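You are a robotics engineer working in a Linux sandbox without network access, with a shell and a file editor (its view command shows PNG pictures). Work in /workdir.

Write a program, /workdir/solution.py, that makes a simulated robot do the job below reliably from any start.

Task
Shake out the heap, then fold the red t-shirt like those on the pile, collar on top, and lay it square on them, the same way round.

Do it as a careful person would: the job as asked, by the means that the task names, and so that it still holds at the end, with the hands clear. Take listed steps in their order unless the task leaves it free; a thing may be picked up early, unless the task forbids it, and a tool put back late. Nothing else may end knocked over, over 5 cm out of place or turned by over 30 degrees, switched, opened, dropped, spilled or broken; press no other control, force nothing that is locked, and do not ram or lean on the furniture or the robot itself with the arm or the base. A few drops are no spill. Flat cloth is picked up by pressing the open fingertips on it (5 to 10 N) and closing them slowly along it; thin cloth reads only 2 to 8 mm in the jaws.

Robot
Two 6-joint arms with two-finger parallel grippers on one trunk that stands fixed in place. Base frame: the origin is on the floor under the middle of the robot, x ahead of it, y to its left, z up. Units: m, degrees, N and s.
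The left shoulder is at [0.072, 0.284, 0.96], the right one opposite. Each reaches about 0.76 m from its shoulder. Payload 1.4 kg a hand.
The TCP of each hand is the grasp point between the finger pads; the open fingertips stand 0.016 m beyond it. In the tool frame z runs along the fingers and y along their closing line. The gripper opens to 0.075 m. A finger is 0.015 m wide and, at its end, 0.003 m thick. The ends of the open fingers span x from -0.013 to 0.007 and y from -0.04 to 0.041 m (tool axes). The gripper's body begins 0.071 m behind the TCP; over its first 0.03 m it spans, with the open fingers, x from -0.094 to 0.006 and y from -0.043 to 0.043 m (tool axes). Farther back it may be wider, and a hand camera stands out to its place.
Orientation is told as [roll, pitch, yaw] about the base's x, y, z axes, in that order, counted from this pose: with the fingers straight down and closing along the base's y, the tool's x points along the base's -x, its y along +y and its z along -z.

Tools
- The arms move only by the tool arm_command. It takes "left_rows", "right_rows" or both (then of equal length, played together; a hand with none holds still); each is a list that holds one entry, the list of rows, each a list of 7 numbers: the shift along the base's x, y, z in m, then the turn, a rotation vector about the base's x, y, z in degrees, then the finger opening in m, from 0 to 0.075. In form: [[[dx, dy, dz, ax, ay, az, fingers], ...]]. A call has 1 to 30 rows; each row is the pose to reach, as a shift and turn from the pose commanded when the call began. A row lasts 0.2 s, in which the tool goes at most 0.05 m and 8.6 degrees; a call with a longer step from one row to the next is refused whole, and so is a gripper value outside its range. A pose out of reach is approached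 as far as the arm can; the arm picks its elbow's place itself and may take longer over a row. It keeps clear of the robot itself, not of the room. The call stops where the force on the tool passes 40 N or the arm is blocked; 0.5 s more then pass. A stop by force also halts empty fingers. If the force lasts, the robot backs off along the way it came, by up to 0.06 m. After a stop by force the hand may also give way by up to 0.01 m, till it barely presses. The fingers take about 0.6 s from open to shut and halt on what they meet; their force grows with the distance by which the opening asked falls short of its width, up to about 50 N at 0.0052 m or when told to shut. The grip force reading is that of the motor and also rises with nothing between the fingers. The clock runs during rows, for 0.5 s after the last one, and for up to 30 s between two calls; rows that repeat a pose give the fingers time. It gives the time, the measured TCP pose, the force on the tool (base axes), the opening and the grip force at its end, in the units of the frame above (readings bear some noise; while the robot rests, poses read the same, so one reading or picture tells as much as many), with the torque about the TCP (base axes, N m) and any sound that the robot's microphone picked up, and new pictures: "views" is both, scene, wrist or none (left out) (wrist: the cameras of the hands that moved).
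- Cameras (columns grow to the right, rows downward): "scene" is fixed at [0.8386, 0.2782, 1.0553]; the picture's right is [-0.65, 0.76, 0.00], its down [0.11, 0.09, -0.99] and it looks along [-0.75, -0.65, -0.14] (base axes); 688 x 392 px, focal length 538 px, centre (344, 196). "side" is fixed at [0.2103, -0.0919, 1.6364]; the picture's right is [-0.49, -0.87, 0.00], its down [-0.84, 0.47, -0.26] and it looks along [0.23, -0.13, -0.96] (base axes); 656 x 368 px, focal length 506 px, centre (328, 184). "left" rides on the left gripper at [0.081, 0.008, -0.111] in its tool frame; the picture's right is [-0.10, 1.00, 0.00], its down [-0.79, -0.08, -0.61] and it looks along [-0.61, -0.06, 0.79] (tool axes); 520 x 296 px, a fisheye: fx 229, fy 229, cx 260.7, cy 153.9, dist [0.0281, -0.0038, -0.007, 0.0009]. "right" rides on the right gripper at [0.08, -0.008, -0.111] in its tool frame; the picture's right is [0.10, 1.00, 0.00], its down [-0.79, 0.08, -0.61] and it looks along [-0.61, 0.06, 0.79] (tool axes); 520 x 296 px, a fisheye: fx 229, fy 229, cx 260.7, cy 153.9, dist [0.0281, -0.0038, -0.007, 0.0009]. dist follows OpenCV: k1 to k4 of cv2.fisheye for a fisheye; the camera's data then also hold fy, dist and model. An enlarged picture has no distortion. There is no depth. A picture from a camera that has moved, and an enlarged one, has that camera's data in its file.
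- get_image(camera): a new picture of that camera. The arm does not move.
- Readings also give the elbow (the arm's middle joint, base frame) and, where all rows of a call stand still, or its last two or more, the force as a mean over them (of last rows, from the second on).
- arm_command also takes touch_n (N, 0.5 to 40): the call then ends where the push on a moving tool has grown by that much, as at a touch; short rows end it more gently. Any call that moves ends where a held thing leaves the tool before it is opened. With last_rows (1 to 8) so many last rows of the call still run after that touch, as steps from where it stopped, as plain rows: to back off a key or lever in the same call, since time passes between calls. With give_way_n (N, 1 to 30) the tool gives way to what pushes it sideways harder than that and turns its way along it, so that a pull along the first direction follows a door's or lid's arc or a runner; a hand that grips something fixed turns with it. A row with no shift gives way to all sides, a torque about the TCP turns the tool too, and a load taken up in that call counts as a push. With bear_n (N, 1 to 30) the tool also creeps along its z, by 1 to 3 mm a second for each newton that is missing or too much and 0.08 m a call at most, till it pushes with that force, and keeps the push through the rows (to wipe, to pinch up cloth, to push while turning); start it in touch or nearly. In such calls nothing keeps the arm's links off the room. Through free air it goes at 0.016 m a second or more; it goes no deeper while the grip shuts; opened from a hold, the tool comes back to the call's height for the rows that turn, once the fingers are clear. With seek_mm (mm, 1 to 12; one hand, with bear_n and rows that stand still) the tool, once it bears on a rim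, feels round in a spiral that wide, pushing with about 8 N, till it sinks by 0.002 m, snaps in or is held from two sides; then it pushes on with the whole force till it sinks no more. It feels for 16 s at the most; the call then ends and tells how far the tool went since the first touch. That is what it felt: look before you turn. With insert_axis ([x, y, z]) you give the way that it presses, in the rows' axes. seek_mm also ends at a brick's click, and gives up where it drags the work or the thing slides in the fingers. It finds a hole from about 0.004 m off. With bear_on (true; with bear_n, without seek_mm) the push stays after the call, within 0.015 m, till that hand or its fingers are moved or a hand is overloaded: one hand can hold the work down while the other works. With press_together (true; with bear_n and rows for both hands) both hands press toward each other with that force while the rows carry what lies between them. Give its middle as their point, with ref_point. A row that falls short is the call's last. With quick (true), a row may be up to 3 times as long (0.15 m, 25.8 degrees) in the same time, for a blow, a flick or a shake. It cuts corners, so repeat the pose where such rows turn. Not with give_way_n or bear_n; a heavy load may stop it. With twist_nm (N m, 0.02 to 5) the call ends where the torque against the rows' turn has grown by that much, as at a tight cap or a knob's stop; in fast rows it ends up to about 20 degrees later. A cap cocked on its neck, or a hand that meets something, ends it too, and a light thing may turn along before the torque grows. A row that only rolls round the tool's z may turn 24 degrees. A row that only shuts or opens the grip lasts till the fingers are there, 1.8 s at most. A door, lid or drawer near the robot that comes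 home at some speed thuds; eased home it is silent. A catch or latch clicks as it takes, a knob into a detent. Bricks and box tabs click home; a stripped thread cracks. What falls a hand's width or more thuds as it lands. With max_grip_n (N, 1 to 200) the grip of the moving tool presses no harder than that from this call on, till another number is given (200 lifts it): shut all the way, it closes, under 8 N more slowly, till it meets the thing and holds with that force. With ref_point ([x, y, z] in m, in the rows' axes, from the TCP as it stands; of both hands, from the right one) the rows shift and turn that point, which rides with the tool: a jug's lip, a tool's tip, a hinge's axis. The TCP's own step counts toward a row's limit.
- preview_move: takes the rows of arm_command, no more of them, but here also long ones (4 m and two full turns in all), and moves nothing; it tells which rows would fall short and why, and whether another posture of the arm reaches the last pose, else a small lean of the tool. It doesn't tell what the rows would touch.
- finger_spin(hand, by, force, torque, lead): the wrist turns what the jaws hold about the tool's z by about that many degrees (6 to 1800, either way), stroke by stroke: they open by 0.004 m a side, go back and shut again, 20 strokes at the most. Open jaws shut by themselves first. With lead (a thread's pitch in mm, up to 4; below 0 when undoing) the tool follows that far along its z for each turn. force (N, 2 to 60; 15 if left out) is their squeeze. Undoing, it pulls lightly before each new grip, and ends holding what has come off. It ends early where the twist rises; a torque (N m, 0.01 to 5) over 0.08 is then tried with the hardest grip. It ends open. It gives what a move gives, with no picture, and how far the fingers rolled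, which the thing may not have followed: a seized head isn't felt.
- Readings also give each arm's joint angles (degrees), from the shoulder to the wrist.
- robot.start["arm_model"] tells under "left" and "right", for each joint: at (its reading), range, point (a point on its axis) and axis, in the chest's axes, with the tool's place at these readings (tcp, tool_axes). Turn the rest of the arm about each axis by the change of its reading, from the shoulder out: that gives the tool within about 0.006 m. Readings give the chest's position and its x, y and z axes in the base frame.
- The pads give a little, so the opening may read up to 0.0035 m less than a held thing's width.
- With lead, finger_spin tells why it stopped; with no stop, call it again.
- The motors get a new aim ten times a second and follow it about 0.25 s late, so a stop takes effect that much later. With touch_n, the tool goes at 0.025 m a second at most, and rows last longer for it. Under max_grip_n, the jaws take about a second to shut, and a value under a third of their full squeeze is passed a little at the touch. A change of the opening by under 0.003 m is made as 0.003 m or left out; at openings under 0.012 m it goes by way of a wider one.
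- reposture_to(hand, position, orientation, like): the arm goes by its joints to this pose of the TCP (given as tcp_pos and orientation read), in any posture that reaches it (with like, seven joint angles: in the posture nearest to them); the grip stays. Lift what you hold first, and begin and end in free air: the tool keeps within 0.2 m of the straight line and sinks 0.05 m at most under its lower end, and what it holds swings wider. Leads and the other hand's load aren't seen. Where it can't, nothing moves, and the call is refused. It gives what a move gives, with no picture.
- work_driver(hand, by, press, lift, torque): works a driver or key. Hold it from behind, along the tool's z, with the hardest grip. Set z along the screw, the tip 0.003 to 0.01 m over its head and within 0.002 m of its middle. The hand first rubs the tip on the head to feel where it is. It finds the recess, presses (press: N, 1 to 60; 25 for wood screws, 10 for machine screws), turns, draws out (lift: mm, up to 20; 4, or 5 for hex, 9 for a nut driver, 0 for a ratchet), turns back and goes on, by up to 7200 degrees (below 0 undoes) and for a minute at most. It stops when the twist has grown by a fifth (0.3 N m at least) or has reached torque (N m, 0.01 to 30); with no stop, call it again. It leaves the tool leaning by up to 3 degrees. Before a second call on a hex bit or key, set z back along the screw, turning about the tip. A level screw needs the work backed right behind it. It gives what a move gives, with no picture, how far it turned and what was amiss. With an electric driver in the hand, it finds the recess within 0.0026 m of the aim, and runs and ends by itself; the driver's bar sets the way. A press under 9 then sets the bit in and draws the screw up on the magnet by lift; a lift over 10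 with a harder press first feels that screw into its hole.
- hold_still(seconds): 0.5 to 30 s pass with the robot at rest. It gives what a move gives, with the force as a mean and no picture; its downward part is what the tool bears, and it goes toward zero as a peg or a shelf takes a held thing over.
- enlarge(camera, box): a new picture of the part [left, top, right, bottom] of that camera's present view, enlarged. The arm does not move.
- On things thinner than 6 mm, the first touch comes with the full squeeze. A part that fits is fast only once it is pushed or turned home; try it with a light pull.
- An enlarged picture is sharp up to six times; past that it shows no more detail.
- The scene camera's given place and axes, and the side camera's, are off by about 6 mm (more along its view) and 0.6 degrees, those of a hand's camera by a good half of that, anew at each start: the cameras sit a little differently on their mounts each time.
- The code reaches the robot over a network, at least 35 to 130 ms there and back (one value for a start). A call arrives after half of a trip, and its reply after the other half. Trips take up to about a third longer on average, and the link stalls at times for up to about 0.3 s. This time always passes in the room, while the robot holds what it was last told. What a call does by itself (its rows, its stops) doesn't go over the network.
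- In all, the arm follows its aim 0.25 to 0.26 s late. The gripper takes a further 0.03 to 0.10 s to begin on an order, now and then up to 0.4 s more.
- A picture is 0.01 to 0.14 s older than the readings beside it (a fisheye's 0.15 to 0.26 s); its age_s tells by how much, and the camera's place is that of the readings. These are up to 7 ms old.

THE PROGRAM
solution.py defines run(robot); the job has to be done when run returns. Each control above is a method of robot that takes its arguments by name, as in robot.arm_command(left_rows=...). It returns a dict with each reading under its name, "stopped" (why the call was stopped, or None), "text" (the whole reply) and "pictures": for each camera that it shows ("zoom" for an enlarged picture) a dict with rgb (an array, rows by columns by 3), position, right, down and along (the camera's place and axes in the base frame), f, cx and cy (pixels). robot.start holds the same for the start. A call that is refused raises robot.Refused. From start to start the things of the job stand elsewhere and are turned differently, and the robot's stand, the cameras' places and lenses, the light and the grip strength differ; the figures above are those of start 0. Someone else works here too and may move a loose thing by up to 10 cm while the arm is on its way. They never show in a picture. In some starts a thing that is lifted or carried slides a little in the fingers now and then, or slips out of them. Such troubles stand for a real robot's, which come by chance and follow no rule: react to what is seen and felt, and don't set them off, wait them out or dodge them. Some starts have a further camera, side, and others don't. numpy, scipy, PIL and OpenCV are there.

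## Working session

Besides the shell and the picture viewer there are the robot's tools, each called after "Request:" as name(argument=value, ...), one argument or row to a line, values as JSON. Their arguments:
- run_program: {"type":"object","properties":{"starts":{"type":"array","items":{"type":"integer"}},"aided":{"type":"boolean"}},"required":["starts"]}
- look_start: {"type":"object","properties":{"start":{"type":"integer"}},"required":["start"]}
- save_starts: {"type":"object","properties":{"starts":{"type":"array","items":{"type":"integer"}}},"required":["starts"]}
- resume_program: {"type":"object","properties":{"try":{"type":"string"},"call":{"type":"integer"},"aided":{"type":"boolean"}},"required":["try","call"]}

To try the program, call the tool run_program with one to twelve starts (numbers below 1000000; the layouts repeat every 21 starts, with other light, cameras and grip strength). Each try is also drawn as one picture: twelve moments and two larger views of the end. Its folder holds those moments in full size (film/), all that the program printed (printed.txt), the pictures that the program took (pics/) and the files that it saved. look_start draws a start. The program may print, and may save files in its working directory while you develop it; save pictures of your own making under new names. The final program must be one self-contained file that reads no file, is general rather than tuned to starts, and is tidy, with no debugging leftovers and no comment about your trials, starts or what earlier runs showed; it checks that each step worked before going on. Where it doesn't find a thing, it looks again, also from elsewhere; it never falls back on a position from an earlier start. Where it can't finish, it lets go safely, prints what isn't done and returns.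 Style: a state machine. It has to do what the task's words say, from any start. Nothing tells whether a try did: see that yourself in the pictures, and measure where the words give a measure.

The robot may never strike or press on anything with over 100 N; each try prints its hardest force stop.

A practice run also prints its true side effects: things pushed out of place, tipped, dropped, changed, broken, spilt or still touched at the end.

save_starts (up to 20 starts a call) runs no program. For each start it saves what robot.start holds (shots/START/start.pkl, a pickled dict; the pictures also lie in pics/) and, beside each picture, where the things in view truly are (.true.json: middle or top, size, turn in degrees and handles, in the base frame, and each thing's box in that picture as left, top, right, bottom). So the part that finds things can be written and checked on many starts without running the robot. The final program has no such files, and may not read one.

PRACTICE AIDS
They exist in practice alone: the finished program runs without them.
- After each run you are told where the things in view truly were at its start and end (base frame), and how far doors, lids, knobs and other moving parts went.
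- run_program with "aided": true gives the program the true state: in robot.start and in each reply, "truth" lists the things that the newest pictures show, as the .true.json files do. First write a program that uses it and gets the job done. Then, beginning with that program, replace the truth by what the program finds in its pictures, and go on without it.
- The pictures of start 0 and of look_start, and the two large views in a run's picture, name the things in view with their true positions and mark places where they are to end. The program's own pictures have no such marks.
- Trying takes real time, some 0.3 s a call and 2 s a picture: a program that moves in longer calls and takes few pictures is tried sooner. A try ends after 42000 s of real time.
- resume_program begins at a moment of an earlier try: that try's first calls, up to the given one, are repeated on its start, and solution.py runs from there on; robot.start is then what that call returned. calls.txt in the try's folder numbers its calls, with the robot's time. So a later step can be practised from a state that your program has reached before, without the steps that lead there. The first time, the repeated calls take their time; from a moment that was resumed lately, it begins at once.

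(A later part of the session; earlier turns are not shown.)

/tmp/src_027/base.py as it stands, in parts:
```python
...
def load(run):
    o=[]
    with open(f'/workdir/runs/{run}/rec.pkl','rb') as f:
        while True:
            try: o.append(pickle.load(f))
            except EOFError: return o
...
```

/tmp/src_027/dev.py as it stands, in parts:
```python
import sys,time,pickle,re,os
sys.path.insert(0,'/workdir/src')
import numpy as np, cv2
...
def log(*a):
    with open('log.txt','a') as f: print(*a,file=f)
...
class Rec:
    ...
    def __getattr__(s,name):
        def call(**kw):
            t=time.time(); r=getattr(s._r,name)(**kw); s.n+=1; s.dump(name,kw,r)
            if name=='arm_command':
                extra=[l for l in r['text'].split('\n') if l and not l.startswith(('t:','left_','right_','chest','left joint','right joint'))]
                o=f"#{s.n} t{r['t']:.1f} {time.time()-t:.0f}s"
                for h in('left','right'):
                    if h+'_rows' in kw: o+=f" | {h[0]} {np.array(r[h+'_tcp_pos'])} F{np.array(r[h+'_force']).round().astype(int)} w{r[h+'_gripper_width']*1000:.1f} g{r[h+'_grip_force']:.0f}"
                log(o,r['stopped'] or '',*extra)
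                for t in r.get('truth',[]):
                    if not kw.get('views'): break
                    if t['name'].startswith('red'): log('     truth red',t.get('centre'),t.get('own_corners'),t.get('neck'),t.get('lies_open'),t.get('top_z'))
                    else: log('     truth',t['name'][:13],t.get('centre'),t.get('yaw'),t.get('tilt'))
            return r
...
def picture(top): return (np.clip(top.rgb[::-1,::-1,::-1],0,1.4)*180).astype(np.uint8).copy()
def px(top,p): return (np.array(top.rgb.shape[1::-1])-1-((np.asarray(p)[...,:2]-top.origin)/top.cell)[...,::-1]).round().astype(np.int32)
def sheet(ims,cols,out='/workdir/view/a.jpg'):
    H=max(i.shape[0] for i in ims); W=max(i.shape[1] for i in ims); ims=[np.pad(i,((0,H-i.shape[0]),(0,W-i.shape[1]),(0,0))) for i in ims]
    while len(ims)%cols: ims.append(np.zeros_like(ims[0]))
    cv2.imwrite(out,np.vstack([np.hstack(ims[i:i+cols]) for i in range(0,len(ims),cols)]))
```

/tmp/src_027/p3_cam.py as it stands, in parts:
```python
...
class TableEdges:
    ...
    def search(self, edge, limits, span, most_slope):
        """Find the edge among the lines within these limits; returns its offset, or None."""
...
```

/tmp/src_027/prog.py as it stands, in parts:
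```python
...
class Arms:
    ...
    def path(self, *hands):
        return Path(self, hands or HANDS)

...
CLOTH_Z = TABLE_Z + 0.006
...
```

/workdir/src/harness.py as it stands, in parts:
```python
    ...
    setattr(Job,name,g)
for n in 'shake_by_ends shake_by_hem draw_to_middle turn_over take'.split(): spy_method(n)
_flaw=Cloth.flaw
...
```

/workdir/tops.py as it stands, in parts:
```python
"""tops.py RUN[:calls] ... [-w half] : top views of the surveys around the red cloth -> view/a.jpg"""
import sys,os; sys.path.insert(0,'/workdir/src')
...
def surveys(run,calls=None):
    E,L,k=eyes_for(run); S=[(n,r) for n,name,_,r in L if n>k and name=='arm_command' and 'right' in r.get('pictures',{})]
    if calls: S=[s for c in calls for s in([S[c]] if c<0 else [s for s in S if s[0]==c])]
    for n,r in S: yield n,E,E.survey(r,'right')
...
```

Request:
run_program(
  starts=[21,22,23,25,27,28,29,31,32,34,35,39],
  aided=true,
)

```text
start 21: the program ran to its end; ended at 296 s after 74 calls; force stops 2, the hardest at 40 N; side effects: none; picture: runs/027_start21/film.png
truly, at the start (base frame, m): red t-shirt middle [0.406, -0.313, 0.774], its own corners (two of the hem, then the upper outer ends) [[0.34, -0.314, 0.742], [0.387, -0.317, 0.742], [0.435, -0.407, 0.741], [0.357, -0.24, 0.741]], the middle of its top edge [0.479, -0.313, 0.747], 19% lying open; folded yellow t-shirt middle [0.468, -0.65, 0.771], turned -88.0 degrees; folded blue t-shirt middle [0.468, -0.657, 0.75], turned -90.0 degrees; cardboard flat middle [0.591, 0.096, 0.767], turned -113.0 degrees
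truly, at the end (base frame, m): red t-shirt middle [0.37, -0.032, 0.747], its own corners (two of the hem, then the upper outer ends) [[0.462, -0.055, 0.752], [0.298, -0.155, 0.681], [0.523, -0.174, 0.754], [0.31, 0.223, 0.756]], the middle of its top edge [0.46, 0.037, 0.769], 51% lying open

start 22: the program ran to its end; ended at 319 s after 87 calls; force stops 0; side effects: none; picture: runs/027_start22/film.png
truly, at the start (base frame, m): red t-shirt middle [0.344, -0.327, 0.774], its own corners (two of the hem, then the upper outer ends) [[0.41, -0.326, 0.742], [0.363, -0.323, 0.742], [0.315, -0.233, 0.741], [0.393, -0.4, 0.741]], the middle of its top edge [0.271, -0.327, 0.747], 19% lying open; cardboard flat middle [0.528, 0.086, 0.767], turned -66.0 degrees
truly, at the end (base frame, m): red t-shirt middle [0.452, 0.038, 0.752], its own corners (two of the hem, then the upper outer ends) [[0.58, -0.168, 0.742], [0.414, 0.06, 0.742], [0.568, 0.138, 0.743], [0.313, -0.053, 0.746]], the middle of its top edge [0.332, 0.125, 0.744], 49% lying open

start 23: the program ran to its end; ended at 254 s after 63 calls; force stops 0; side effects: none; picture: runs/027_start23/film.png
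truly, at the start (base frame, m): red t-shirt middle [0.344, -0.377, 0.774], its own corners (two of the hem, then the upper outer ends) [[0.41, -0.376, 0.742], [0.363, -0.373, 0.742], [0.315, -0.283, 0.741], [0.393, -0.45, 0.741]], the middle of its top edge [0.271, -0.377, 0.747], 19% lying open; cardboard flat middle [0.493, 0.007, 0.767], turned -101.0 degrees
truly, at the end (base frame, m): red t-shirt middle [0.315, 0.004, 0.722], its own corners (two of the hem, then the upper outer ends) [[0.248, -0.162, 0.584], [0.244, 0.146, 0.586], [0.425, 0.235, 0.754], [0.362, -0.199, 0.742]], the middle of its top edge [0.295, 0.037, 0.742], 40% lying open

start 25: the program ran to its end; ended at 345 s after 83 calls; force stops 0; side effects: none; picture: runs/027_start25/film.png
truly, at the start (base frame, m): red t-shirt middle [0.456, -0.313, 0.774], its own corners (two of the hem, then the upper outer ends) [[0.39, -0.314, 0.742], [0.437, -0.317, 0.742], [0.485, -0.407, 0.741], [0.407, -0.24, 0.741]], the middle of its top edge [0.529, -0.313, 0.747], 19% lying open
truly, at the end (base frame, m): red t-shirt middle [0.405, -0.032, 0.752], its own corners (two of the hem, then the upper outer ends) [[0.348, 0.196, 0.741], [0.436, 0.031, 0.783], [0.519, -0.201, 0.748], [0.472, -0.011, 0.746]], the middle of its top edge [0.377, -0.197, 0.751], 38% lying open

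start 27: the program ran to its end; ended at 331 s after 80 calls; force stops 0; side effects: kids tee on the floor; picture: runs/027_start27/film.png
truly, at the start (base frame, m): red t-shirt middle [0.406, -0.363, 0.774], its own corners (two of the hem, then the upper outer ends) [[0.34, -0.364, 0.742], [0.387, -0.367, 0.742], [0.435, -0.457, 0.741], [0.357, -0.29, 0.741]], the middle of its top edge [0.479, -0.363, 0.747], 19% lying open; cardboard flat middle [0.51, 0.041, 0.767], turned -60.0 degrees
truly, at the end (base frame, m): red t-shirt middle [0.324, -0.06, 0.013], its own corners (two of the hem, then the upper outer ends) [[0.326, -0.026, 0.038], [0.433, -0.229, 0.004], [0.25, -0.098, 0.027], [0.396, 0.112, 0.006]], the middle of its top edge [0.346, 0.072, 0.033], 38% lying open

start 28: the program ran to its end; ended at 355 s after 83 calls; force stops 0; side effects: none; picture: runs/027_start28/film.png
truly, at the start (base frame, m): red t-shirt middle [0.306, -0.363, 0.774], its own corners (two of the hem, then the upper outer ends) [[0.24, -0.364, 0.742], [0.287, -0.367, 0.742], [0.335, -0.457, 0.741], [0.257, -0.291, 0.741]], the middle of its top edge [0.379, -0.363, 0.747], 19% lying open; cardboard flat middle [0.421, 0.017, 0.767], turned -108.0 degrees
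truly, at the end (base frame, m): red t-shirt middle [0.304, -0.351, 0.77], its own corners (two of the hem, then the upper outer ends) [[0.238, -0.364, 0.742], [0.284, -0.366, 0.742], [0.339, -0.452, 0.741], [0.246, -0.26, 0.741]], the middle of its top edge [0.38, -0.35, 0.75], 21% lying open

start 29: the program ran to its end; ended at 345 s after 84 calls; force stops 0; side effects: none; picture: runs/027_start29/film.png
truly, at the start (base frame, m): red t-shirt middle [0.294, -0.327, 0.774], its own corners (two of the hem, then the upper outer ends) [[0.36, -0.326, 0.742], [0.313, -0.323, 0.742], [0.265, -0.233, 0.741], [0.343, -0.4, 0.741]], the middle of its top edge [0.221, -0.327, 0.747], 19% lying open; cardboard flat middle [0.456, 0.084, 0.767], turned -67.0 degrees; folded yellow t-shirt middle [0.401, -0.652, 0.771], turned -110.0 degrees; folded blue t-shirt middle [0.396, -0.657, 0.75], turned -112.0 degrees
truly, at the end (base frame, m): red t-shirt middle [0.358, -0.021, 0.754], its own corners (two of the hem, then the upper outer ends) [[0.309, -0.171, 0.762], [0.264, 0.118, 0.768], [0.315, 0.183, 0.753], [0.512, -0.094, 0.759]], the middle of its top edge [0.393, 0.012, 0.742], 39% lying open

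start 31: the program ran to its end; ended at 345 s after 85 calls; force stops 0; side effects: kids tee on the floor; picture: runs/027_start31/film.png
truly, at the start (base frame, m): red t-shirt middle [0.444, -0.327, 0.774], its own corners (two of the hem, then the upper outer ends) [[0.51, -0.326, 0.742], [0.463, -0.323, 0.742], [0.415, -0.233, 0.741], [0.493, -0.4, 0.741]], the middle of its top edge [0.371, -0.327, 0.747], 19% lying open
truly, at the end (base frame, m): red t-shirt middle [0.391, 0.101, 0.022], its own corners (two of the hem, then the upper outer ends) [[0.443, 0.041, 0.002], [0.375, 0.26, 0.002], [0.345, 0.275, 0.01], [0.4, -0.134, 0.007]], the middle of its top edge [0.426, 0.065, 0.046], 25% lying open

start 32: the program ran to its end; ended at 332 s after 77 calls; force stops 0; side effects: none; picture: runs/027_start32/film.png
truly, at the start (base frame, m): red t-shirt middle [0.406, -0.313, 0.774], its own corners (two of the hem, then the upper outer ends) [[0.34, -0.314, 0.742], [0.387, -0.317, 0.742], [0.435, -0.407, 0.741], [0.357, -0.24, 0.741]], the middle of its top edge [0.479, -0.313, 0.747], 19% lying open; cardboard flat middle [0.533, 0.119, 0.767], turned -116.0 degrees
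truly, at the end (base frame, m): red t-shirt middle [0.366, -0.018, 0.733], its own corners (two of the hem, then the upper outer ends) [[0.444, 0.202, 0.742], [0.407, -0.039, 0.742], [0.467, -0.095, 0.763], [0.292, 0.055, 0.573]], the middle of its top edge [0.277, -0.133, 0.736], 42% lying open

start 34: the program ran to its end; ended at 387 s after 96 calls; force stops 0; side effects: none; picture: runs/027_start34/film.png
truly, at the start (base frame, m): red t-shirt middle [0.356, -0.263, 0.774], its own corners (two of the hem, then the upper outer ends) [[0.29, -0.264, 0.742], [0.337, -0.267, 0.742], [0.385, -0.357, 0.741], [0.307, -0.191, 0.741]], the middle of its top edge [0.429, -0.263, 0.747], 19% lying open; cardboard flat middle [0.487, 0.104, 0.767], turned -97.0 degrees
truly, at the end (base frame, m): red t-shirt middle [0.352, -0.011, 0.752], its own corners (two of the hem, then the upper outer ends) [[0.283, 0.143, 0.77], [0.337, -0.064, 0.747], [0.464, -0.121, 0.759], [0.417, 0.148, 0.748]], the middle of its top edge [0.42, -0.03, 0.749], 42% lying open

start 35: the program ran to its end; ended at 130 s after 35 calls; force stops 2, the hardest at 40 N; side effects: none; picture: runs/027_start35/film.png
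truly, at the start (base frame, m): red t-shirt middle [0.294, -0.377, 0.774], its own corners (two of the hem, then the upper outer ends) [[0.36, -0.376, 0.742], [0.313, -0.373, 0.742], [0.265, -0.283, 0.741], [0.343, -0.45, 0.741]], the middle of its top edge [0.221, -0.377, 0.747], 19% lying open; cardboard flat middle [0.484, -0.007, 0.767], turned -91.0 degrees
truly, at the end (base frame, m): red t-shirt middle [0.294, -0.377, 0.774], its own corners (two of the hem, then the upper outer ends) [[0.36, -0.376, 0.742], [0.313, -0.373, 0.742], [0.265, -0.283, 0.741], [0.343, -0.45, 0.741]], the middle of its top edge [0.221, -0.377, 0.747], 19% lying open

start 39: the program ran to its end; ended at 98 s after 21 calls; force stops 0; side effects: none; picture: runs/027_start39/film.png
truly, at the start (base frame, m): red t-shirt middle [0.506, -0.263, 0.774], its own corners (two of the hem, then the upper outer ends) [[0.44, -0.264, 0.742], [0.487, -0.267, 0.742], [0.535, -0.357, 0.741], [0.457, -0.191, 0.741]], the middle of its top edge [0.579, -0.263, 0.747], 19% lying open
truly, at the end (base frame, m): red t-shirt middle [0.506, -0.263, 0.774], its own corners (two of the hem, then the upper outer ends) [[0.44, -0.264, 0.742], [0.487, -0.267, 0.742], [0.535, -0.357, 0.741], [0.457, -0.191, 0.741]], the middle of its top edge [0.579, -0.263, 0.747], 19% lying open
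```

```bash
cd /workdir; for n in 21 22 23 25 27 28 29 31 32 34 35 39; do echo "--- $n"; grep -v "^#\|truth\|^==\|  > \|>> take" runs/027_start$n/log.txt | sed 's/    find_cloth . . -> /C /; s/    find_tray . . -> Box/T/; s/  >> //; s/area //; s/len //; s/shake_by_//' | cut -c1-110 | tr '\n' ';' | cut -c1-1300; echo; done
```

```text
--- 21
T([ 0.589  0.091 66.884] [0.254 0.197]);T([ 0.802 -0.374  3.344] [0.255 0.197]);C 0.026 0.186 hem 0.00 0.00;ends .;C 0.082 0.340 hem 0.59 0.78;hem . ([0.597 0.105], [ 0.535 -0.183]);inspect_shirt: stopped in row 26 (left hand): the force on the tool passed its limit at 40 N (the readings are;inspect_shirt: stopped in row 2 (left hand): the force on the tool passed its limit at 40 N (the readings are ;C 0.082 0.336 hem 0.57 0.77;hem . ([0.591 0.109], [ 0.537 -0.181]);C 0.089 0.344 hem 0.94 0.59;hem . ([0.593 0.205], [ 0.663 -0.129]);C 0.085 0.322 hem 0.61 0.77;hem . ([0.571 0.199], [ 0.609 -0.099]);C 0.090 0.310 hem 0.85 0.57;ends .;C 0.082 0.304 hem 0.00 0.54;hem . ([0.567 0.079], [ 0.435 -0.197]);C 0.095 0.310 hem 0.89 0.69;hem . ([0.637 0.207], [ 0.629 -0.117]);C 0.096 0.324 hem 0.75 0.45;ends .;T([ 0.802 -0.376  3.327] [0.255 0.198]);T([ 0.597  0.075 65.2  ] [0.254 0.197]);Not done: the shirt is not folded on the pile (inspect_shirt failed);

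--- 22
T([ 0.53   0.083 24.823] [0.193 0.256]);T([ 0.832 -0.369  5.482] [0.26  0.198]);C 0.026 0.188 hem 0.00 0.00;ends .;C 0.066 0.320 hem 0.69 0.64;hem . ([0.585 0.046], [ 0.521 -0.178]);C 0.106 0.370 hem 0.71 0.73;hem . ([0.645 0.13 ], [ 0.561 -0.134]);C 0.103 0.350 hem 0.78 0.71;    flaw Frame([ 0.28   0.029 -0.935]) half 0.168 neck [ 0.327 -0.015] sleeves [np.float64(0.128), np.float64(;shaking again: it lies in creases;hem . ([0.303 0.196], [ 0.275 -0.122]);C 0.110 0.376 hem 0.81 0.88;hem . ([0.639 0.104], [ 0.593 -0.196]);inspect_shirt: left hand out of reach, approached as far as the arm can: row 21 (row 21: the arm can't take th;C 0.110 0.376 hem 0.82 0.88;ends .;C 0.074 0.278 hem 0.00 0.00;ends .;C 0.086 0.334 hem 0.00 0.49;hem . ([0.483 0.176], [ 0.621 -0.102]);C 0.092 0.318 hem 0.65 0.63;hem . ([0.577 0.08 ], [ 0.557 -0.182]);C 0.096 0.334 hem 0.67 0.72;hem . ([0.563 0.13 ], [ 0.559 -0.102]);T([ 0.831 -0.371  5.407] [0.259 0.198]);return_tray: the tray is out of reach;T([ 0.831 -0.37   5.624] [0.26  0.198]);return_tray: the tray is out of reach;T([ 0.831 -0.369  5.486] [0.259 0.198]);return_tray: the tray is out of reach;T([ 0.831 -0.369  5.587] [0.259 0.198]);return_tray: the tray is out of reach;T([ 0.831 -0.368  5.673] [0.259 0.198]);return_tray: the tray is out of reach;

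--- 23
T([ 0.498 -0.002 79.09 ] [0.261 0.199]);T([ 0.826 -0.372  5.458] [0.268 0.203]);C 0.027 0.190 hem 0.00 0.00;ends .;C 0.087 0.316 hem 0.78 0.92;hem . ([0.598 0.152], [ 0.578 -0.16 ]);C 0.097 0.326 hem 0.90 0.00;ends .;inspect_shirt: the right hand caught no cloth;C 0.097 0.322 hem 0.90 0.00;ends .;inspect_shirt: the right hand caught no cloth;C 0.096 0.318 hem 0.84 0.00;ends .;inspect_shirt: the right hand caught no cloth;C 0.094 0.310 hem 0.82 0.00;ends .;inspect_shirt: the right hand caught no cloth;C 0.094 0.306 hem 0.85 0.00;ends .;inspect_shirt: the right hand caught no cloth;C 0.100 0.326 hem 0.78 0.00;ends .;inspect_shirt: the right hand caught no cloth;C 0.101 0.322 hem 0.80 0.00;ends .;inspect_shirt: the right hand caught no cloth;C 0.101 0.322 hem 0.80 0.00;ends .;inspect_shirt: the right hand caught no cloth;T([ 0.827 -0.374  5.246] [0.268 0.202]);T([ 0.492 -0.033 79.778] [0.26  0.204]);T([ 0.496 -0.01  80.281] [0.261 0.204]);Not done: the shirt is not folded on the pile (inspect_shirt failed);

--- 25
T([ 0.658  0.083 23.132] [0.194 0.258]);T([ 0.577  0.059 77.694] [0.255 0.197]);T([ 0.808 -0.374  0.68 ] [0.253 0.197]);C 0.026 0.186 hem 0.00 0.00;ends .;C 0.078 0.320 hem 0.71 0.89;hem . ([0.613 0.117], [ 0.553 -0.181]);C 0.094 0.332 hem 0.92 0.68;hem . ([0.661 0.177], [ 0.691 -0.165]);C 0.081 0.290 hem 0.64 0.89;hem . ([0.623 0.177], [ 0.637 -0.131]);C 0.089 0.312 hem 0.93 0.56;hem . ([0.669 0.155], [ 0.671 -0.183]);C 0.084 0.316 hem 0.62 0.92;ends .;C 0.065 0.298 hem 0.00 0.00;ends .;inspect_shirt: the right hand caught no cloth;C 0.068 0.298 hem 0.00 0.00;ends .;inspect_shirt: the right hand caught no cloth;C 0.070 0.288 hem 0.00 0.00;ends .;inspect_shirt: the right hand caught no cloth;C 0.066 0.280 hem 0.00 0.00;ends .;T([ 0.808 -0.375  0.546] [0.253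 0.197]);T([ 0.577  0.049 76.268] [0.255 0.196]);T([ 0.652  0.078 21.273] [0.193 0.257]);Not done: the shirt is not folded on the pile (inspect_shirt failed);

--- 27
T([ 0.507  0.037 29.96 ] [0.192 0.254]);T([ 0.796 -0.379  3.944] [0.25  0.194]);C 0.025 0.184 hem 0.00 0.00;ends .;C 0.073 0.294 hem 0.58 0.84;hem . ([0.55  0.139], [ 0.556 -0.155]);C 0.098 0.328 hem 0.92 0.66;hem . ([0.64  0.163], [ 0.644 -0.173]);C 0.085 0.312 hem 0.65 0.89;hem . ([0.606 0.149], [ 0.604 -0.153]);C 0.106 0.360 hem 0.95 0.68;    flaw Frame([ 0.331 -0.001 -0.354]) half 0.153 neck [0.326 0.011] sleeves [np.float64(0.192), np.float64(0.;shaking again: it lies in creases;hem . ([0.338 0.151], [ 0.328 -0.153]);C 0.124 0.390 hem 0.92 0.57;ends .;C 0.095 0.326 hem 0.00 0.48;hem . ([0.602 0.121], [ 0.488 -0.171]);inspect_shirt: left hand out of reach, approached as far as the arm can: row 23 (row 23: the arm can't take th;C 0.096 0.328 hem 0.00 0.49;hem . ([0.602 0.115], [ 0.486 -0.173]);C 0.110 0.340 hem 0.67 0.64;hem . ([0.652 0.169], [ 0.642 -0.121]);C 0.093 0.324 hem 0.87 0.43;ends .;T([ 0.797 -0.381  3.89 ] [0.25  0.194]);T([ 0.503  0.032 31.995] [0.192 0.254]);Not done: the shirt is not folded on the pile (inspect_shirt failed);

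--- 28
T([ 0.424  0.009 71.649] [0.255 0.199]);park_tray: stopped in row 23 (right hand): the arm was blocked; the commanded pose is now the measured one;    find_tray . . -> None;    find_tray . . -> None;    find_tray . . -> None;    find_tray . . -> None;T([ 0.79  -0.195 39.781] [0.256 0.2  ]);T([ 0.788 -0.316 30.611] [0.257 0.199]);T([ 0.813 -0.38   3.935] [0.259 0.199]);C 0.022 0.186 hem 0.00 0.00;C 0.020 0.184 hem 0.00 0.00;ends .;inspect_shirt: the right hand caught no cloth;C 0.020 0.186 hem 0.00 0.00;ends .;inspect_shirt: the right hand caught no cloth;C 0.018 0.186 hem 0.00 0.00;ends .;inspect_shirt: the right hand caught no cloth;C 0.018 0.190 hem 0.00 0.00;ends .;inspect_shirt: the right hand caught no cloth;C 0.018 0.190 hem 0.00 0.00;ends .;inspect_shirt: the right hand caught no cloth;C 0.017 0.194 hem 0.00 0.00;ends .;inspect_shirt: the right hand caught no cloth;C 0.019 0.196 hem 0.00 0.00;ends .;inspect_shirt: the right hand caught no cloth;C 0.019 0.198 hem 0.00 0.00;ends .;inspect_shirt: the right hand caught no cloth;C 0.018 0.196 hem 0.00 0.00;ends .;inspect_shirt: the right hand caught no cloth;C 0.018 0.198 hem 0.00 0.00;ends .;inspect_shirt: the right hand caught no cloth;T([ 0.812 -0.378  4.261] [0.258 0.198]);T([ 0.437 -0.038 67.438] [0.256 0.199]);T([ 0.449 -

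--- 29
T([ 0.45   0.079 23.763] [0.191 0.254]);T([ 0.794 -0.376  3.695] [0.254 0.194]);C 0.025 0.182 hem 0.00 0.00;ends .;C 0.077 0.338 hem 0.62 0.89;hem . ([0.596 0.113], [ 0.538 -0.181]);C 0.123 0.380 hem 0.95 0.51;    flaw Frame([ 0.264 -0.002  1.378]) half 0.155 neck [ 0.358 -0.004] sleeves [np.float64(0.242), np.float64(;shaking again: it lies in creases;hem . ([0.26  0.147], [ 0.27  -0.155]);C 0.117 0.382 hem 0.95 0.49;    flaw Frame([0.276 0.003 1.097]) half 0.154 neck [ 0.363 -0.007] sleeves [np.float64(0.238), np.float64(0.1;shaking again: it lies in creases;hem . ([0.278 0.157], [ 0.28  -0.149]);C 0.118 0.386 hem 0.92 0.47;    flaw Frame([ 0.27 -0.    0.4 ]) half 0.154 neck [ 0.371 -0.005] sleeves [np.float64(0.192), np.float64(0.1;shaking again: it lies in creases;hem . ([0.27  0.147], [ 0.276 -0.151]);C 0.119 0.386 hem 0.94 0.50;ends .;C 0.092 0.318 hem 0.00 0.45;ends .;C 0.102 0.336 hem 0.00 0.84;hem . ([0.606 0.129], [ 0.578 -0.167]);inspect_shirt: right hand out of reach, approached as far as the arm can: row 9 (row 9: the arm would meet the;C 0.111 0.382 hem 0.96 0.60;    flaw Frame([ 0.272  0.001 -1.905]) half 0.148 neck [ 0.353 -0.015] sleeves [np.float64(0.185), np.float64(;shaking again: it lies in creases;hem . ([0.276 0.149], [ 0.266 -0.141]);C 0.116 0.376 hem 0.92

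--- 31
T([ 0.64   0.081 31.639] [0.186 0.249]);T([ 0.561  0.079 80.038] [0.247 0.188]);T([ 0.773 -0.375  1.457] [0.24  0.189]);C 0.024 0.180 hem 0.00 0.00;ends .;C 0.070 0.320 hem 0.61 0.95;hem . ([0.622 0.067], [ 0.52  -0.207]);C 0.093 0.322 hem 0.96 0.69;hem . ([0.66  0.187], [ 0.682 -0.153]);C 0.086 0.302 hem 0.75 0.92;hem . ([0.63  0.155], [ 0.656 -0.143]);inspect_shirt: left hand out of reach, approached as far as the arm can: row 21 (row 21: the arm can't take th;C 0.085 0.302 hem 0.78 0.91;hem . ([0.614 0.157], [ 0.642 -0.143]);C 0.110 0.352 hem 0.92 0.53;ends .;C 0.071 0.266 hem 0.58 0.47;hem . ([0.464 0.175], [ 0.584 -0.113]);C 0.099 0.312 hem 0.67 0.80;hem . ([0.662 0.125], [ 0.67  -0.163]);C 0.095 0.308 hem 0.77 0.58;hem . ([0.642 0.155], [ 0.65  -0.135]);C 0.095 0.340 hem 0.66 0.58;hem . ([0.678 0.091], [ 0.644 -0.139]);T([ 0.774 -0.376  1.441] [0.241 0.189]);T([ 0.567  0.086 76.756] [0.247 0.189]);T([ 0.639  0.101 28.803] [0.186 0.251]);Not done: the shirt is not folded on the pile (inspect_shirt failed);

--- 32
T([ 0.535  0.115 63.749] [0.252 0.194]);T([ 0.803 -0.377  3.879] [0.253 0.196]);C 0.025 0.182 hem 0.00 0.00;ends .;C 0.070 0.308 hem 0.69 0.82;hem . ([0.552 0.115], [ 0.538 -0.147]);C 0.102 0.384 hem 0.96 0.50;    flaw Frame([0.332 0.02  1.494]) half 0.135 neck [0.353 0.007] sleeves [np.float64(0.146), np.float64(0.212;shaking again: it lies in creases;hem . ([0.328 0.155], [ 0.34  -0.117]);C 0.104 0.404 hem 0.92 0.55;    flaw Frame([0.343 0.014 2.202]) half 0.133 neck [0.366 0.025] sleeves [np.float64(0.144), np.float64(0.207;shaking again: it lies in creases;hem . ([0.328 0.151], [ 0.35  -0.119]);C 0.112 0.416 hem 0.94 0.56;    flaw Frame([ 0.35   0.    -0.485]) half 0.141 neck [0.378 0.016] sleeves [np.float64(0.131), np.float64(0.;shaking again: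 it lies in creases;hem . ([0.34  0.141], [ 0.352 -0.141]);C 0.114 0.412 hem 0.70 0.50;ends .;C 0.095 0.326 hem 0.00 0.47;hem . ([0.598 0.119], [ 0.486 -0.155]);inspect_shirt: left hand out of reach, approached as far as the arm can: row 24 (row 24: the arm can't take th;C 0.096 0.324 hem 0.00 0.47;hem . ([0.598 0.119], [ 0.488 -0.155]);C 0.106 0.338 hem 0.66 0.67;hem . ([0.694 0.165], [ 0.652 -0.139]);C 0.106 0.332 hem 0.72 0.56;hem . ([0.642 0.127], [ 0.616 -0.175]);T([ 0.803 -0.379  3.814] [0.254 0.196]);T([ 0.552  0.097 62.897] [0.

--- 34
T([ 0.487  0.106 83.651] [0.254 0.195]);T([ 0.821 -0.371  6.033] [0.256 0.197]);C 0.026 0.184 hem 0.00 0.00;ends .;C 0.068 0.308 hem 0.63 0.89;hem . ([0.572 0.117], [ 0.54  -0.149]);inspect_shirt: left hand out of reach, approached as far as the arm can: row 21 (row 21: the arm can't take th;C 0.068 0.308 hem 0.62 0.89;hem . ([0.572 0.117], [ 0.54  -0.149]);C 0.090 0.332 hem 0.92 0.71;hem . ([0.562 0.159], [ 0.578 -0.183]);C 0.084 0.330 hem 0.57 0.91;hem . ([0.548 0.191], [ 0.574 -0.117]);C 0.096 0.330 hem 0.91 0.47;ends .;C 0.082 0.300 hem 0.00 0.48;hem . ([0.564 0.109], [ 0.434 -0.171]);C 0.110 0.336 hem 0.65 0.71;hem . ([0.57  0.221], [ 0.602 -0.091]);C 0.109 0.344 hem 0.77 0.51;hem . ([0.586 0.155], [ 0.598 -0.161]);C 0.104 0.344 hem 0.63 0.59;hem . ([0.612 0.059], [ 0.548 -0.165]);T([ 0.821 -0.372  6.072] [0.256 0.196]);T([ 0.505  0.077 77.358] [0.254 0.196]);T([ 0.505  0.083 77.212] [0.254 0.196]);T([ 0.505  0.087 77.86 ] [0.254 0.196]);T([ 0.505  0.087 78.067] [0.254 0.196]);T([ 0.506  0.088 78.235] [0.254 0.196]);Not done: the shirt is not folded on the pile (inspect_shirt failed); the tray is not back in its place;

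--- 35
T([ 0.48  -0.015 89.301] [0.257 0.196]);park_tray: stopped in row 1 (right hand): the force on the tool passed its limit at 40 N (the readings are fro;    find_tray . . -> None;    find_tray . . -> None;    find_tray . . -> None;    find_tray . . -> None;T([ 0.784 -0.185 56.905] [0.255 0.198]);park_tray: stopped in row 1 (right hand): the force on the tool passed its limit at 40 N (the readings are fro;T([ 0.786 -0.198 53.687] [0.255 0.198]);park_tray: stopped in row 5 (right hand): the held thing left the tool; the commanded pose is now the measured;T([ 0.781 -0.281 55.198] [0.254 0.197]);T([ 0.788 -0.293 53.188] [0.254 0.197]);T([ 0.786 -0.291 51.486] [0.254 0.198]);T([ 0.484 -0.029 88.553] [0.257 0.195]);Not done: the shirt is not folded on the pile (park_tray failed);

--- 39
T([ 0.651  0.125 25.68 ] [0.183 0.248]);park_tray: the fingers missed the tray's wall;T([ 0.65   0.124 25.403] [0.183 0.248]);park_tray: the fingers missed the tray's wall;T([ 0.65   0.124 25.512] [0.183 0.248]);park_tray: the fingers missed the tray's wall;T([ 0.651  0.124 25.413] [0.183 0.249]);park_tray: the fingers missed the tray's wall;T([ 0.651  0.124 25.501] [0.183 0.248]);park_tray: the fingers missed the tray's wall;T([ 0.651  0.124 25.426] [0.183 0.249]);park_tray: the fingers missed the tray's wall;T([ 0.651  0.124 25.404] [0.183 0.249]);Not done: the shirt is not folded on the pile (park_tray failed);
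```

```bash
cd /workdir && cat > seq.py <<'E'
"""seq.py RUN N,N.. [max per row] : one row of shirt top views per start -> view/a.jpg"""
import sys,os; sys.path.insert(0,'/workdir'); 
from tops import *
run=sys.argv[1]; K=int(sys.argv[3]) if len(sys.argv)>3 else 9; skip=int(sys.argv[4]) if len(sys.argv)>4 else 0; ims=[]
for s in sys.argv[2].split(','):
    R=f'{run}_start{s}'; txt=open(f'/workdir/runs/{R}/log.txt').read().split('\n'); calls={}; n=0
    for i,l in enumerate(txt):
        if l.startswith('#'): n=int(l[1:].split()[0])
        if 'find_cloth' in l: calls[n]=next((x.split()[1].replace('shake_by_','') for x in txt[i+1:i+5] if x.startswith(('  >','=='))),'')
    row=[]; last=None; L=load(R)
    for n,E,v in surveys(R,list(calls)):
        t=next((t for t in L[n][3].get('truth',[]) if t['name'].startswith('red')),None)
        if t and last is not None and abs(np.array(t['own_corners'])-last).max()<.01: continue
        last=t and np.array(t['own_corners']); y=0 if not t or abs(t['centre'][1])<.15 else t['centre'][1]
        top=E.top(v,CLOTH_Z,(.19,.87,y-.29,y+.29),.58/(1600//K)); im=picture(top)
        if t:
            for c,col in zip(t['own_corners']+[t['neck']],((0,255,0),(255,0,0),(0,160,0),(255,160,0),(0,255,255))): cv2.circle(im,tuple(px(top,c)),3,col,-1)
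        cv2.putText(im,f"{s} #{n} {t and t['lies_open']} {calls[n]}",(2,11),0,.4,(255,0,0),1); row.append(im)
    row=row[skip:skip+K]; ims+=row+[np.zeros_like(im)]*(K-len(row))
if os.path.exists('view/a.jpg'): os.remove('view/a.jpg')
sheet(ims,K)
E
python3 seq.py 027 21,22,23,25,27 8
```

```text
(no output)
```

View /workdir/view/a.jpg

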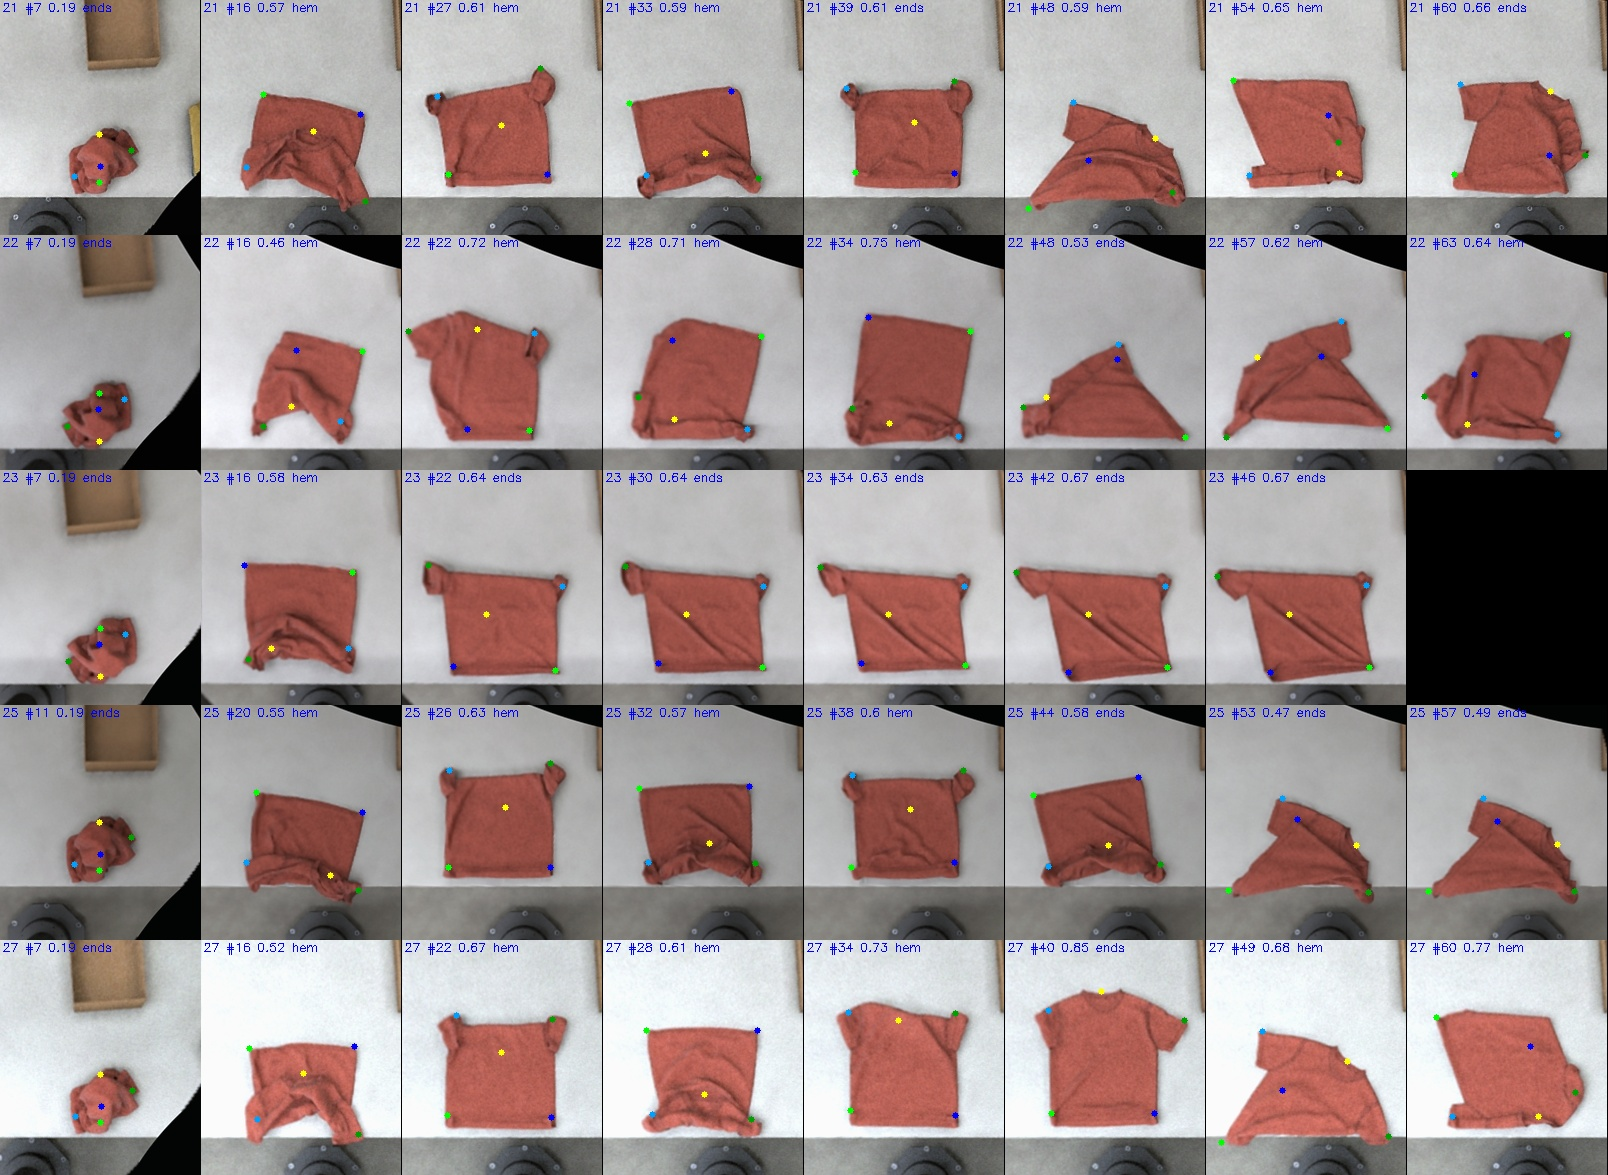

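```bash
cd /workdir && python3 seq.py 027 29,31,32,34,28 8
```

```text
(no output)
```

View /workdir/view/a.jpg

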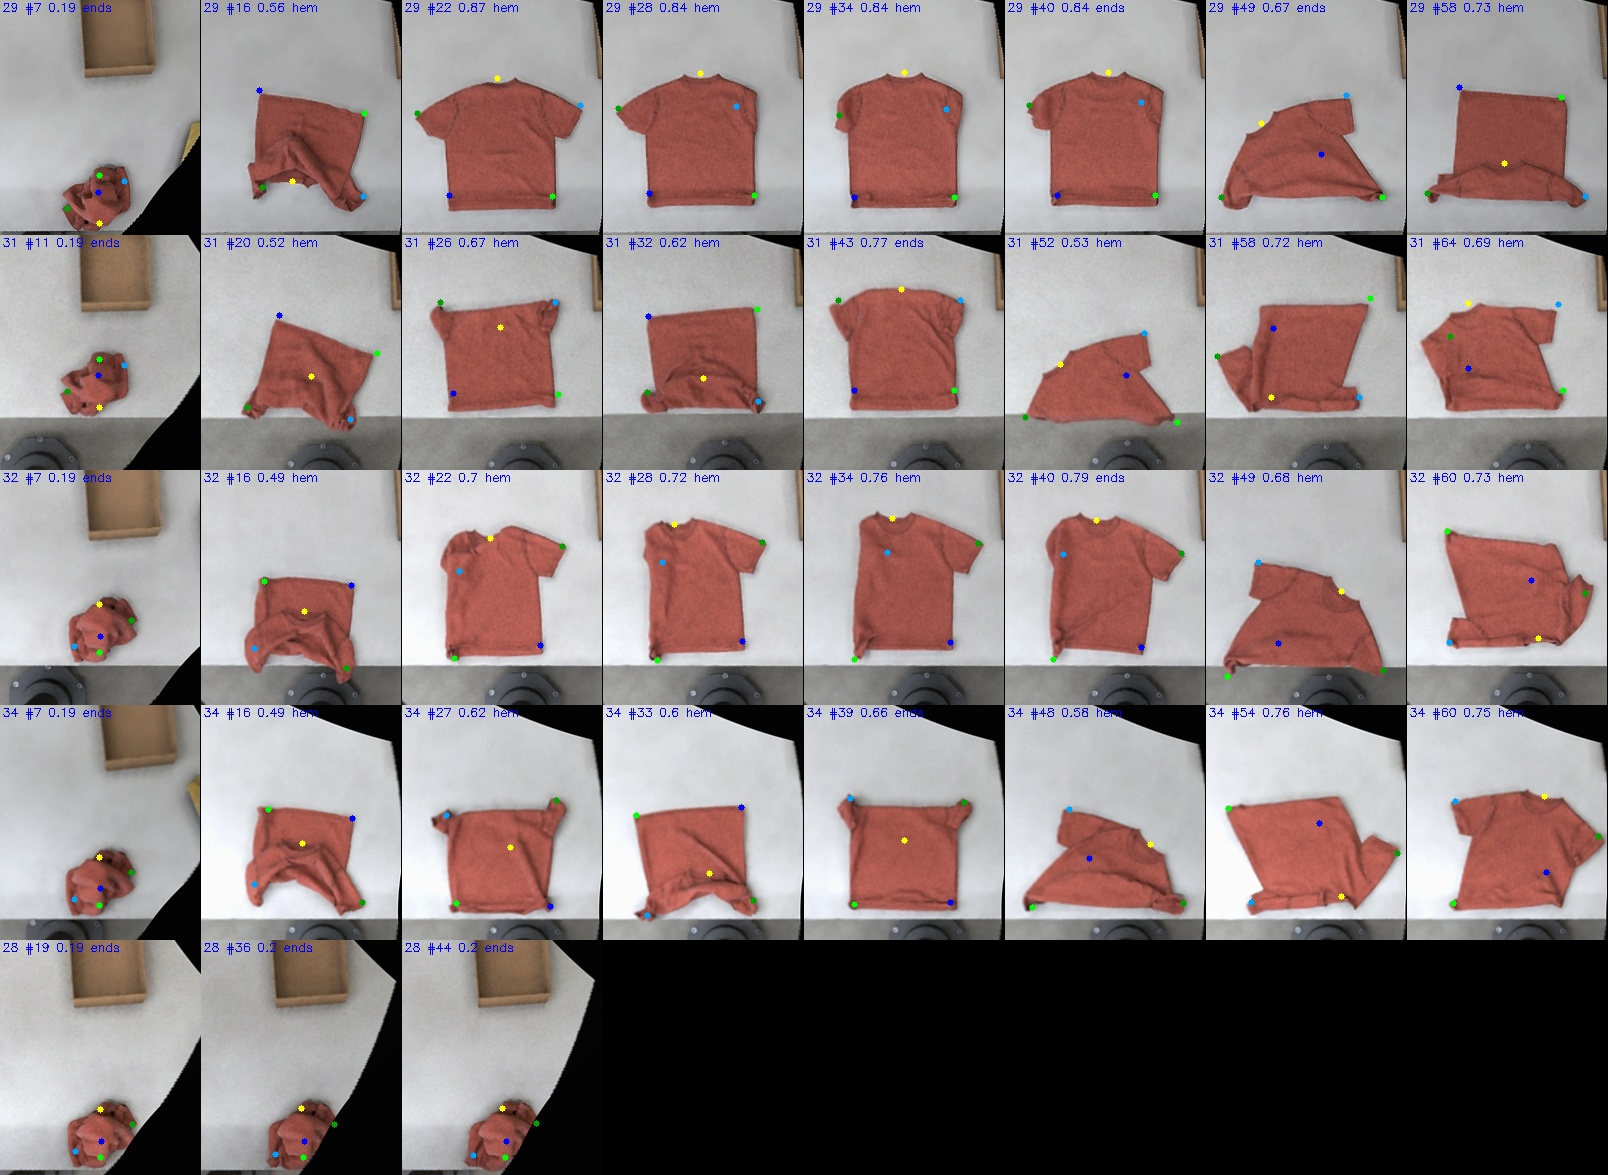

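```bash
cd /workdir && cat > /tmp/f1.py <<'E'
import sys,glob,os,re; sys.path.insert(0,'/workdir/src')
from dev import *
ims=[]
for d in sorted(glob.glob('/workdir/runs/027_start*')):
    R=d.split('/')[-1]; L=load(R); 
    for f in sorted(glob.glob(d+'/film/*.png')):
        t=int(re.search(r'_(\d+)s',f).group(1))
        n,_,kw,r=min(L,key=lambda x:abs(x[3]['t']-t))
        if abs(r['t']-t)<1 and r['left_tcp_pos'][2]>1.1 and r['right_tcp_pos'][2]>1.1 and r['left_gripper_width']>.001 and r['left_gripper_width']<.02:
            im=cv2.imread(f); im=cv2.resize(im,(400,228),interpolation=cv2.INTER_AREA); cv2.putText(im,f'{R[9:]} #{n} x{r["left_tcp_pos"][0]:.2f}',(3,30),0,.5,(0,255,255),1); ims.append(im)
print(len(ims)); os.remove('/workdir/view/a.jpg'); sheet(ims[:16],4)
E
python3 /tmp/f1.py; sed -n '/#16 /,/#22 /p' runs/027_start29/log.txt | grep -v truth | cut -c1-150; grep -n "variant\|fling" -A12 exp/e2.py | head -50
```

```text
14
#16 t60.3 13s | l [0.377 0.357 1.199] F[ 0 -1 -2] w0.0 g45 | r [ 0.342 -0.026  1.344] F[ 0  0 -3] w0.0 g45 
    find_cloth . . -> area 0.077 len 0.338 hem 0.62 0.89
  >> shake_by_hem . ([0.596 0.113], [ 0.538 -0.181])
  >> take . 0.040
#17 t67.3 35s | l [0.588 0.101 0.761] F[ 5 -2  6] w40.0 g0 | r [ 0.531 -0.172  0.758] F[1 0 4] w40.0 g0 
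#18 t70.3 80s | l [0.58  0.102 0.783] F[-6  3  0] w3.0 g59 | r [ 0.524 -0.169  0.771] F[ 0  1 -2] w2.6 g60 
  > fling . 0.148 0.275
#19 t73.4 73s | l [0.334 0.14  1.216] F[1 1 0] w3.0 g59 | r [ 0.329 -0.141  1.21 ] F[ 1 -1 -4] w2.6 g59 
#20 t75.6 54s | l [0.575 0.143 0.835] F[ 2 -2  0] w3.0 g59 | r [ 0.574 -0.142  0.832] F[-4 -1  0] w2.6 g60 
#21 t79.5 100s | l [0.264 0.148 0.831] F[ 2  0 -2] w30.0 g0 | r [ 0.263 -0.149  0.835] F[ 0 -2 -3] w29.6 g0 
== inspect_shirt call 21 t 80 min 17
#22 t84.7 14s | l [0.375 0.355 1.2  ] F[ 0 -1 -3] w0.0 g46 | r [ 0.34  -0.026  1.344] F[-1 -2 -4] w0.0 g46 
12:    def fling(k):
13-        P=A.path(); P.to(at(.42,1.0,40)).to(at(.33 if k!=1 else .56,1.22,70)).run()
14-        rows=[(.42,1.22,70),(.55,1.21,78),(.66,1.17,82),(.67,1.04,74),(.63,.91,54),(.57,.83,36)]
15-        if k==1: rows=[(.5,1.22,70),(.39,1.22,70),(.33,1.22,70)]+rows
16-        if k==2: rows.insert(3,(.67,1.15,82))
17-        for r in rows: P.to(at(*r),step=.149,turn=25)
18-        r=P.run(quick=True,views='both'); return robot.T['red t-shirt']['neck'][0]
19:    res=[fling(k) for k in range(3)]; k=int(np.argmax(res)); log('fling',res)
20:    if res[2]<res[k]-.03: fling(k)
21-    P=A.path(); P.to(at(near+.04,.768,10),step=.035); let_go(P,HANDS)
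22-    cnt=[0]
23-    def look(P):
24-        P.to({'left':ASIDE['left'],'right':SURVEY},by_joints=True,opening=0.).wait(2); r=P.run(views='both')
25-        v=E.survey(r,'right'); z=E.enlarged(v,r,at_height([(.25,-.3),(.25,.15),(.75,-.3),(.75,.15)],.74)); top=E.top(v,.746); o,a=top.outline(top.coloured(*RED))
26-        cv2.imwrite(f'top{cnt[0]}.png',picture(E.top(z,.746,(.2,.8,-.35,.25),.001))); cnt[0]+=1; log('area',a,v.turn); return o
27-    o=look(P)
28-    def body(o,F,half):
29-        q=o[F.local(o)[:,0]<.22]
30-        def err(x):
31-            l=Frame(*x[:3]).local(q); return np.maximum(-l[:,0],abs(l[:,1])-x[3])
32-        x=least_squares(err,[*F.origin,F.angle,half],loss='cauchy',f_scale=.004,x_scale=[1,1,300,1]).x; log('body',x); return Frame(*x[:3]),x[3]
```

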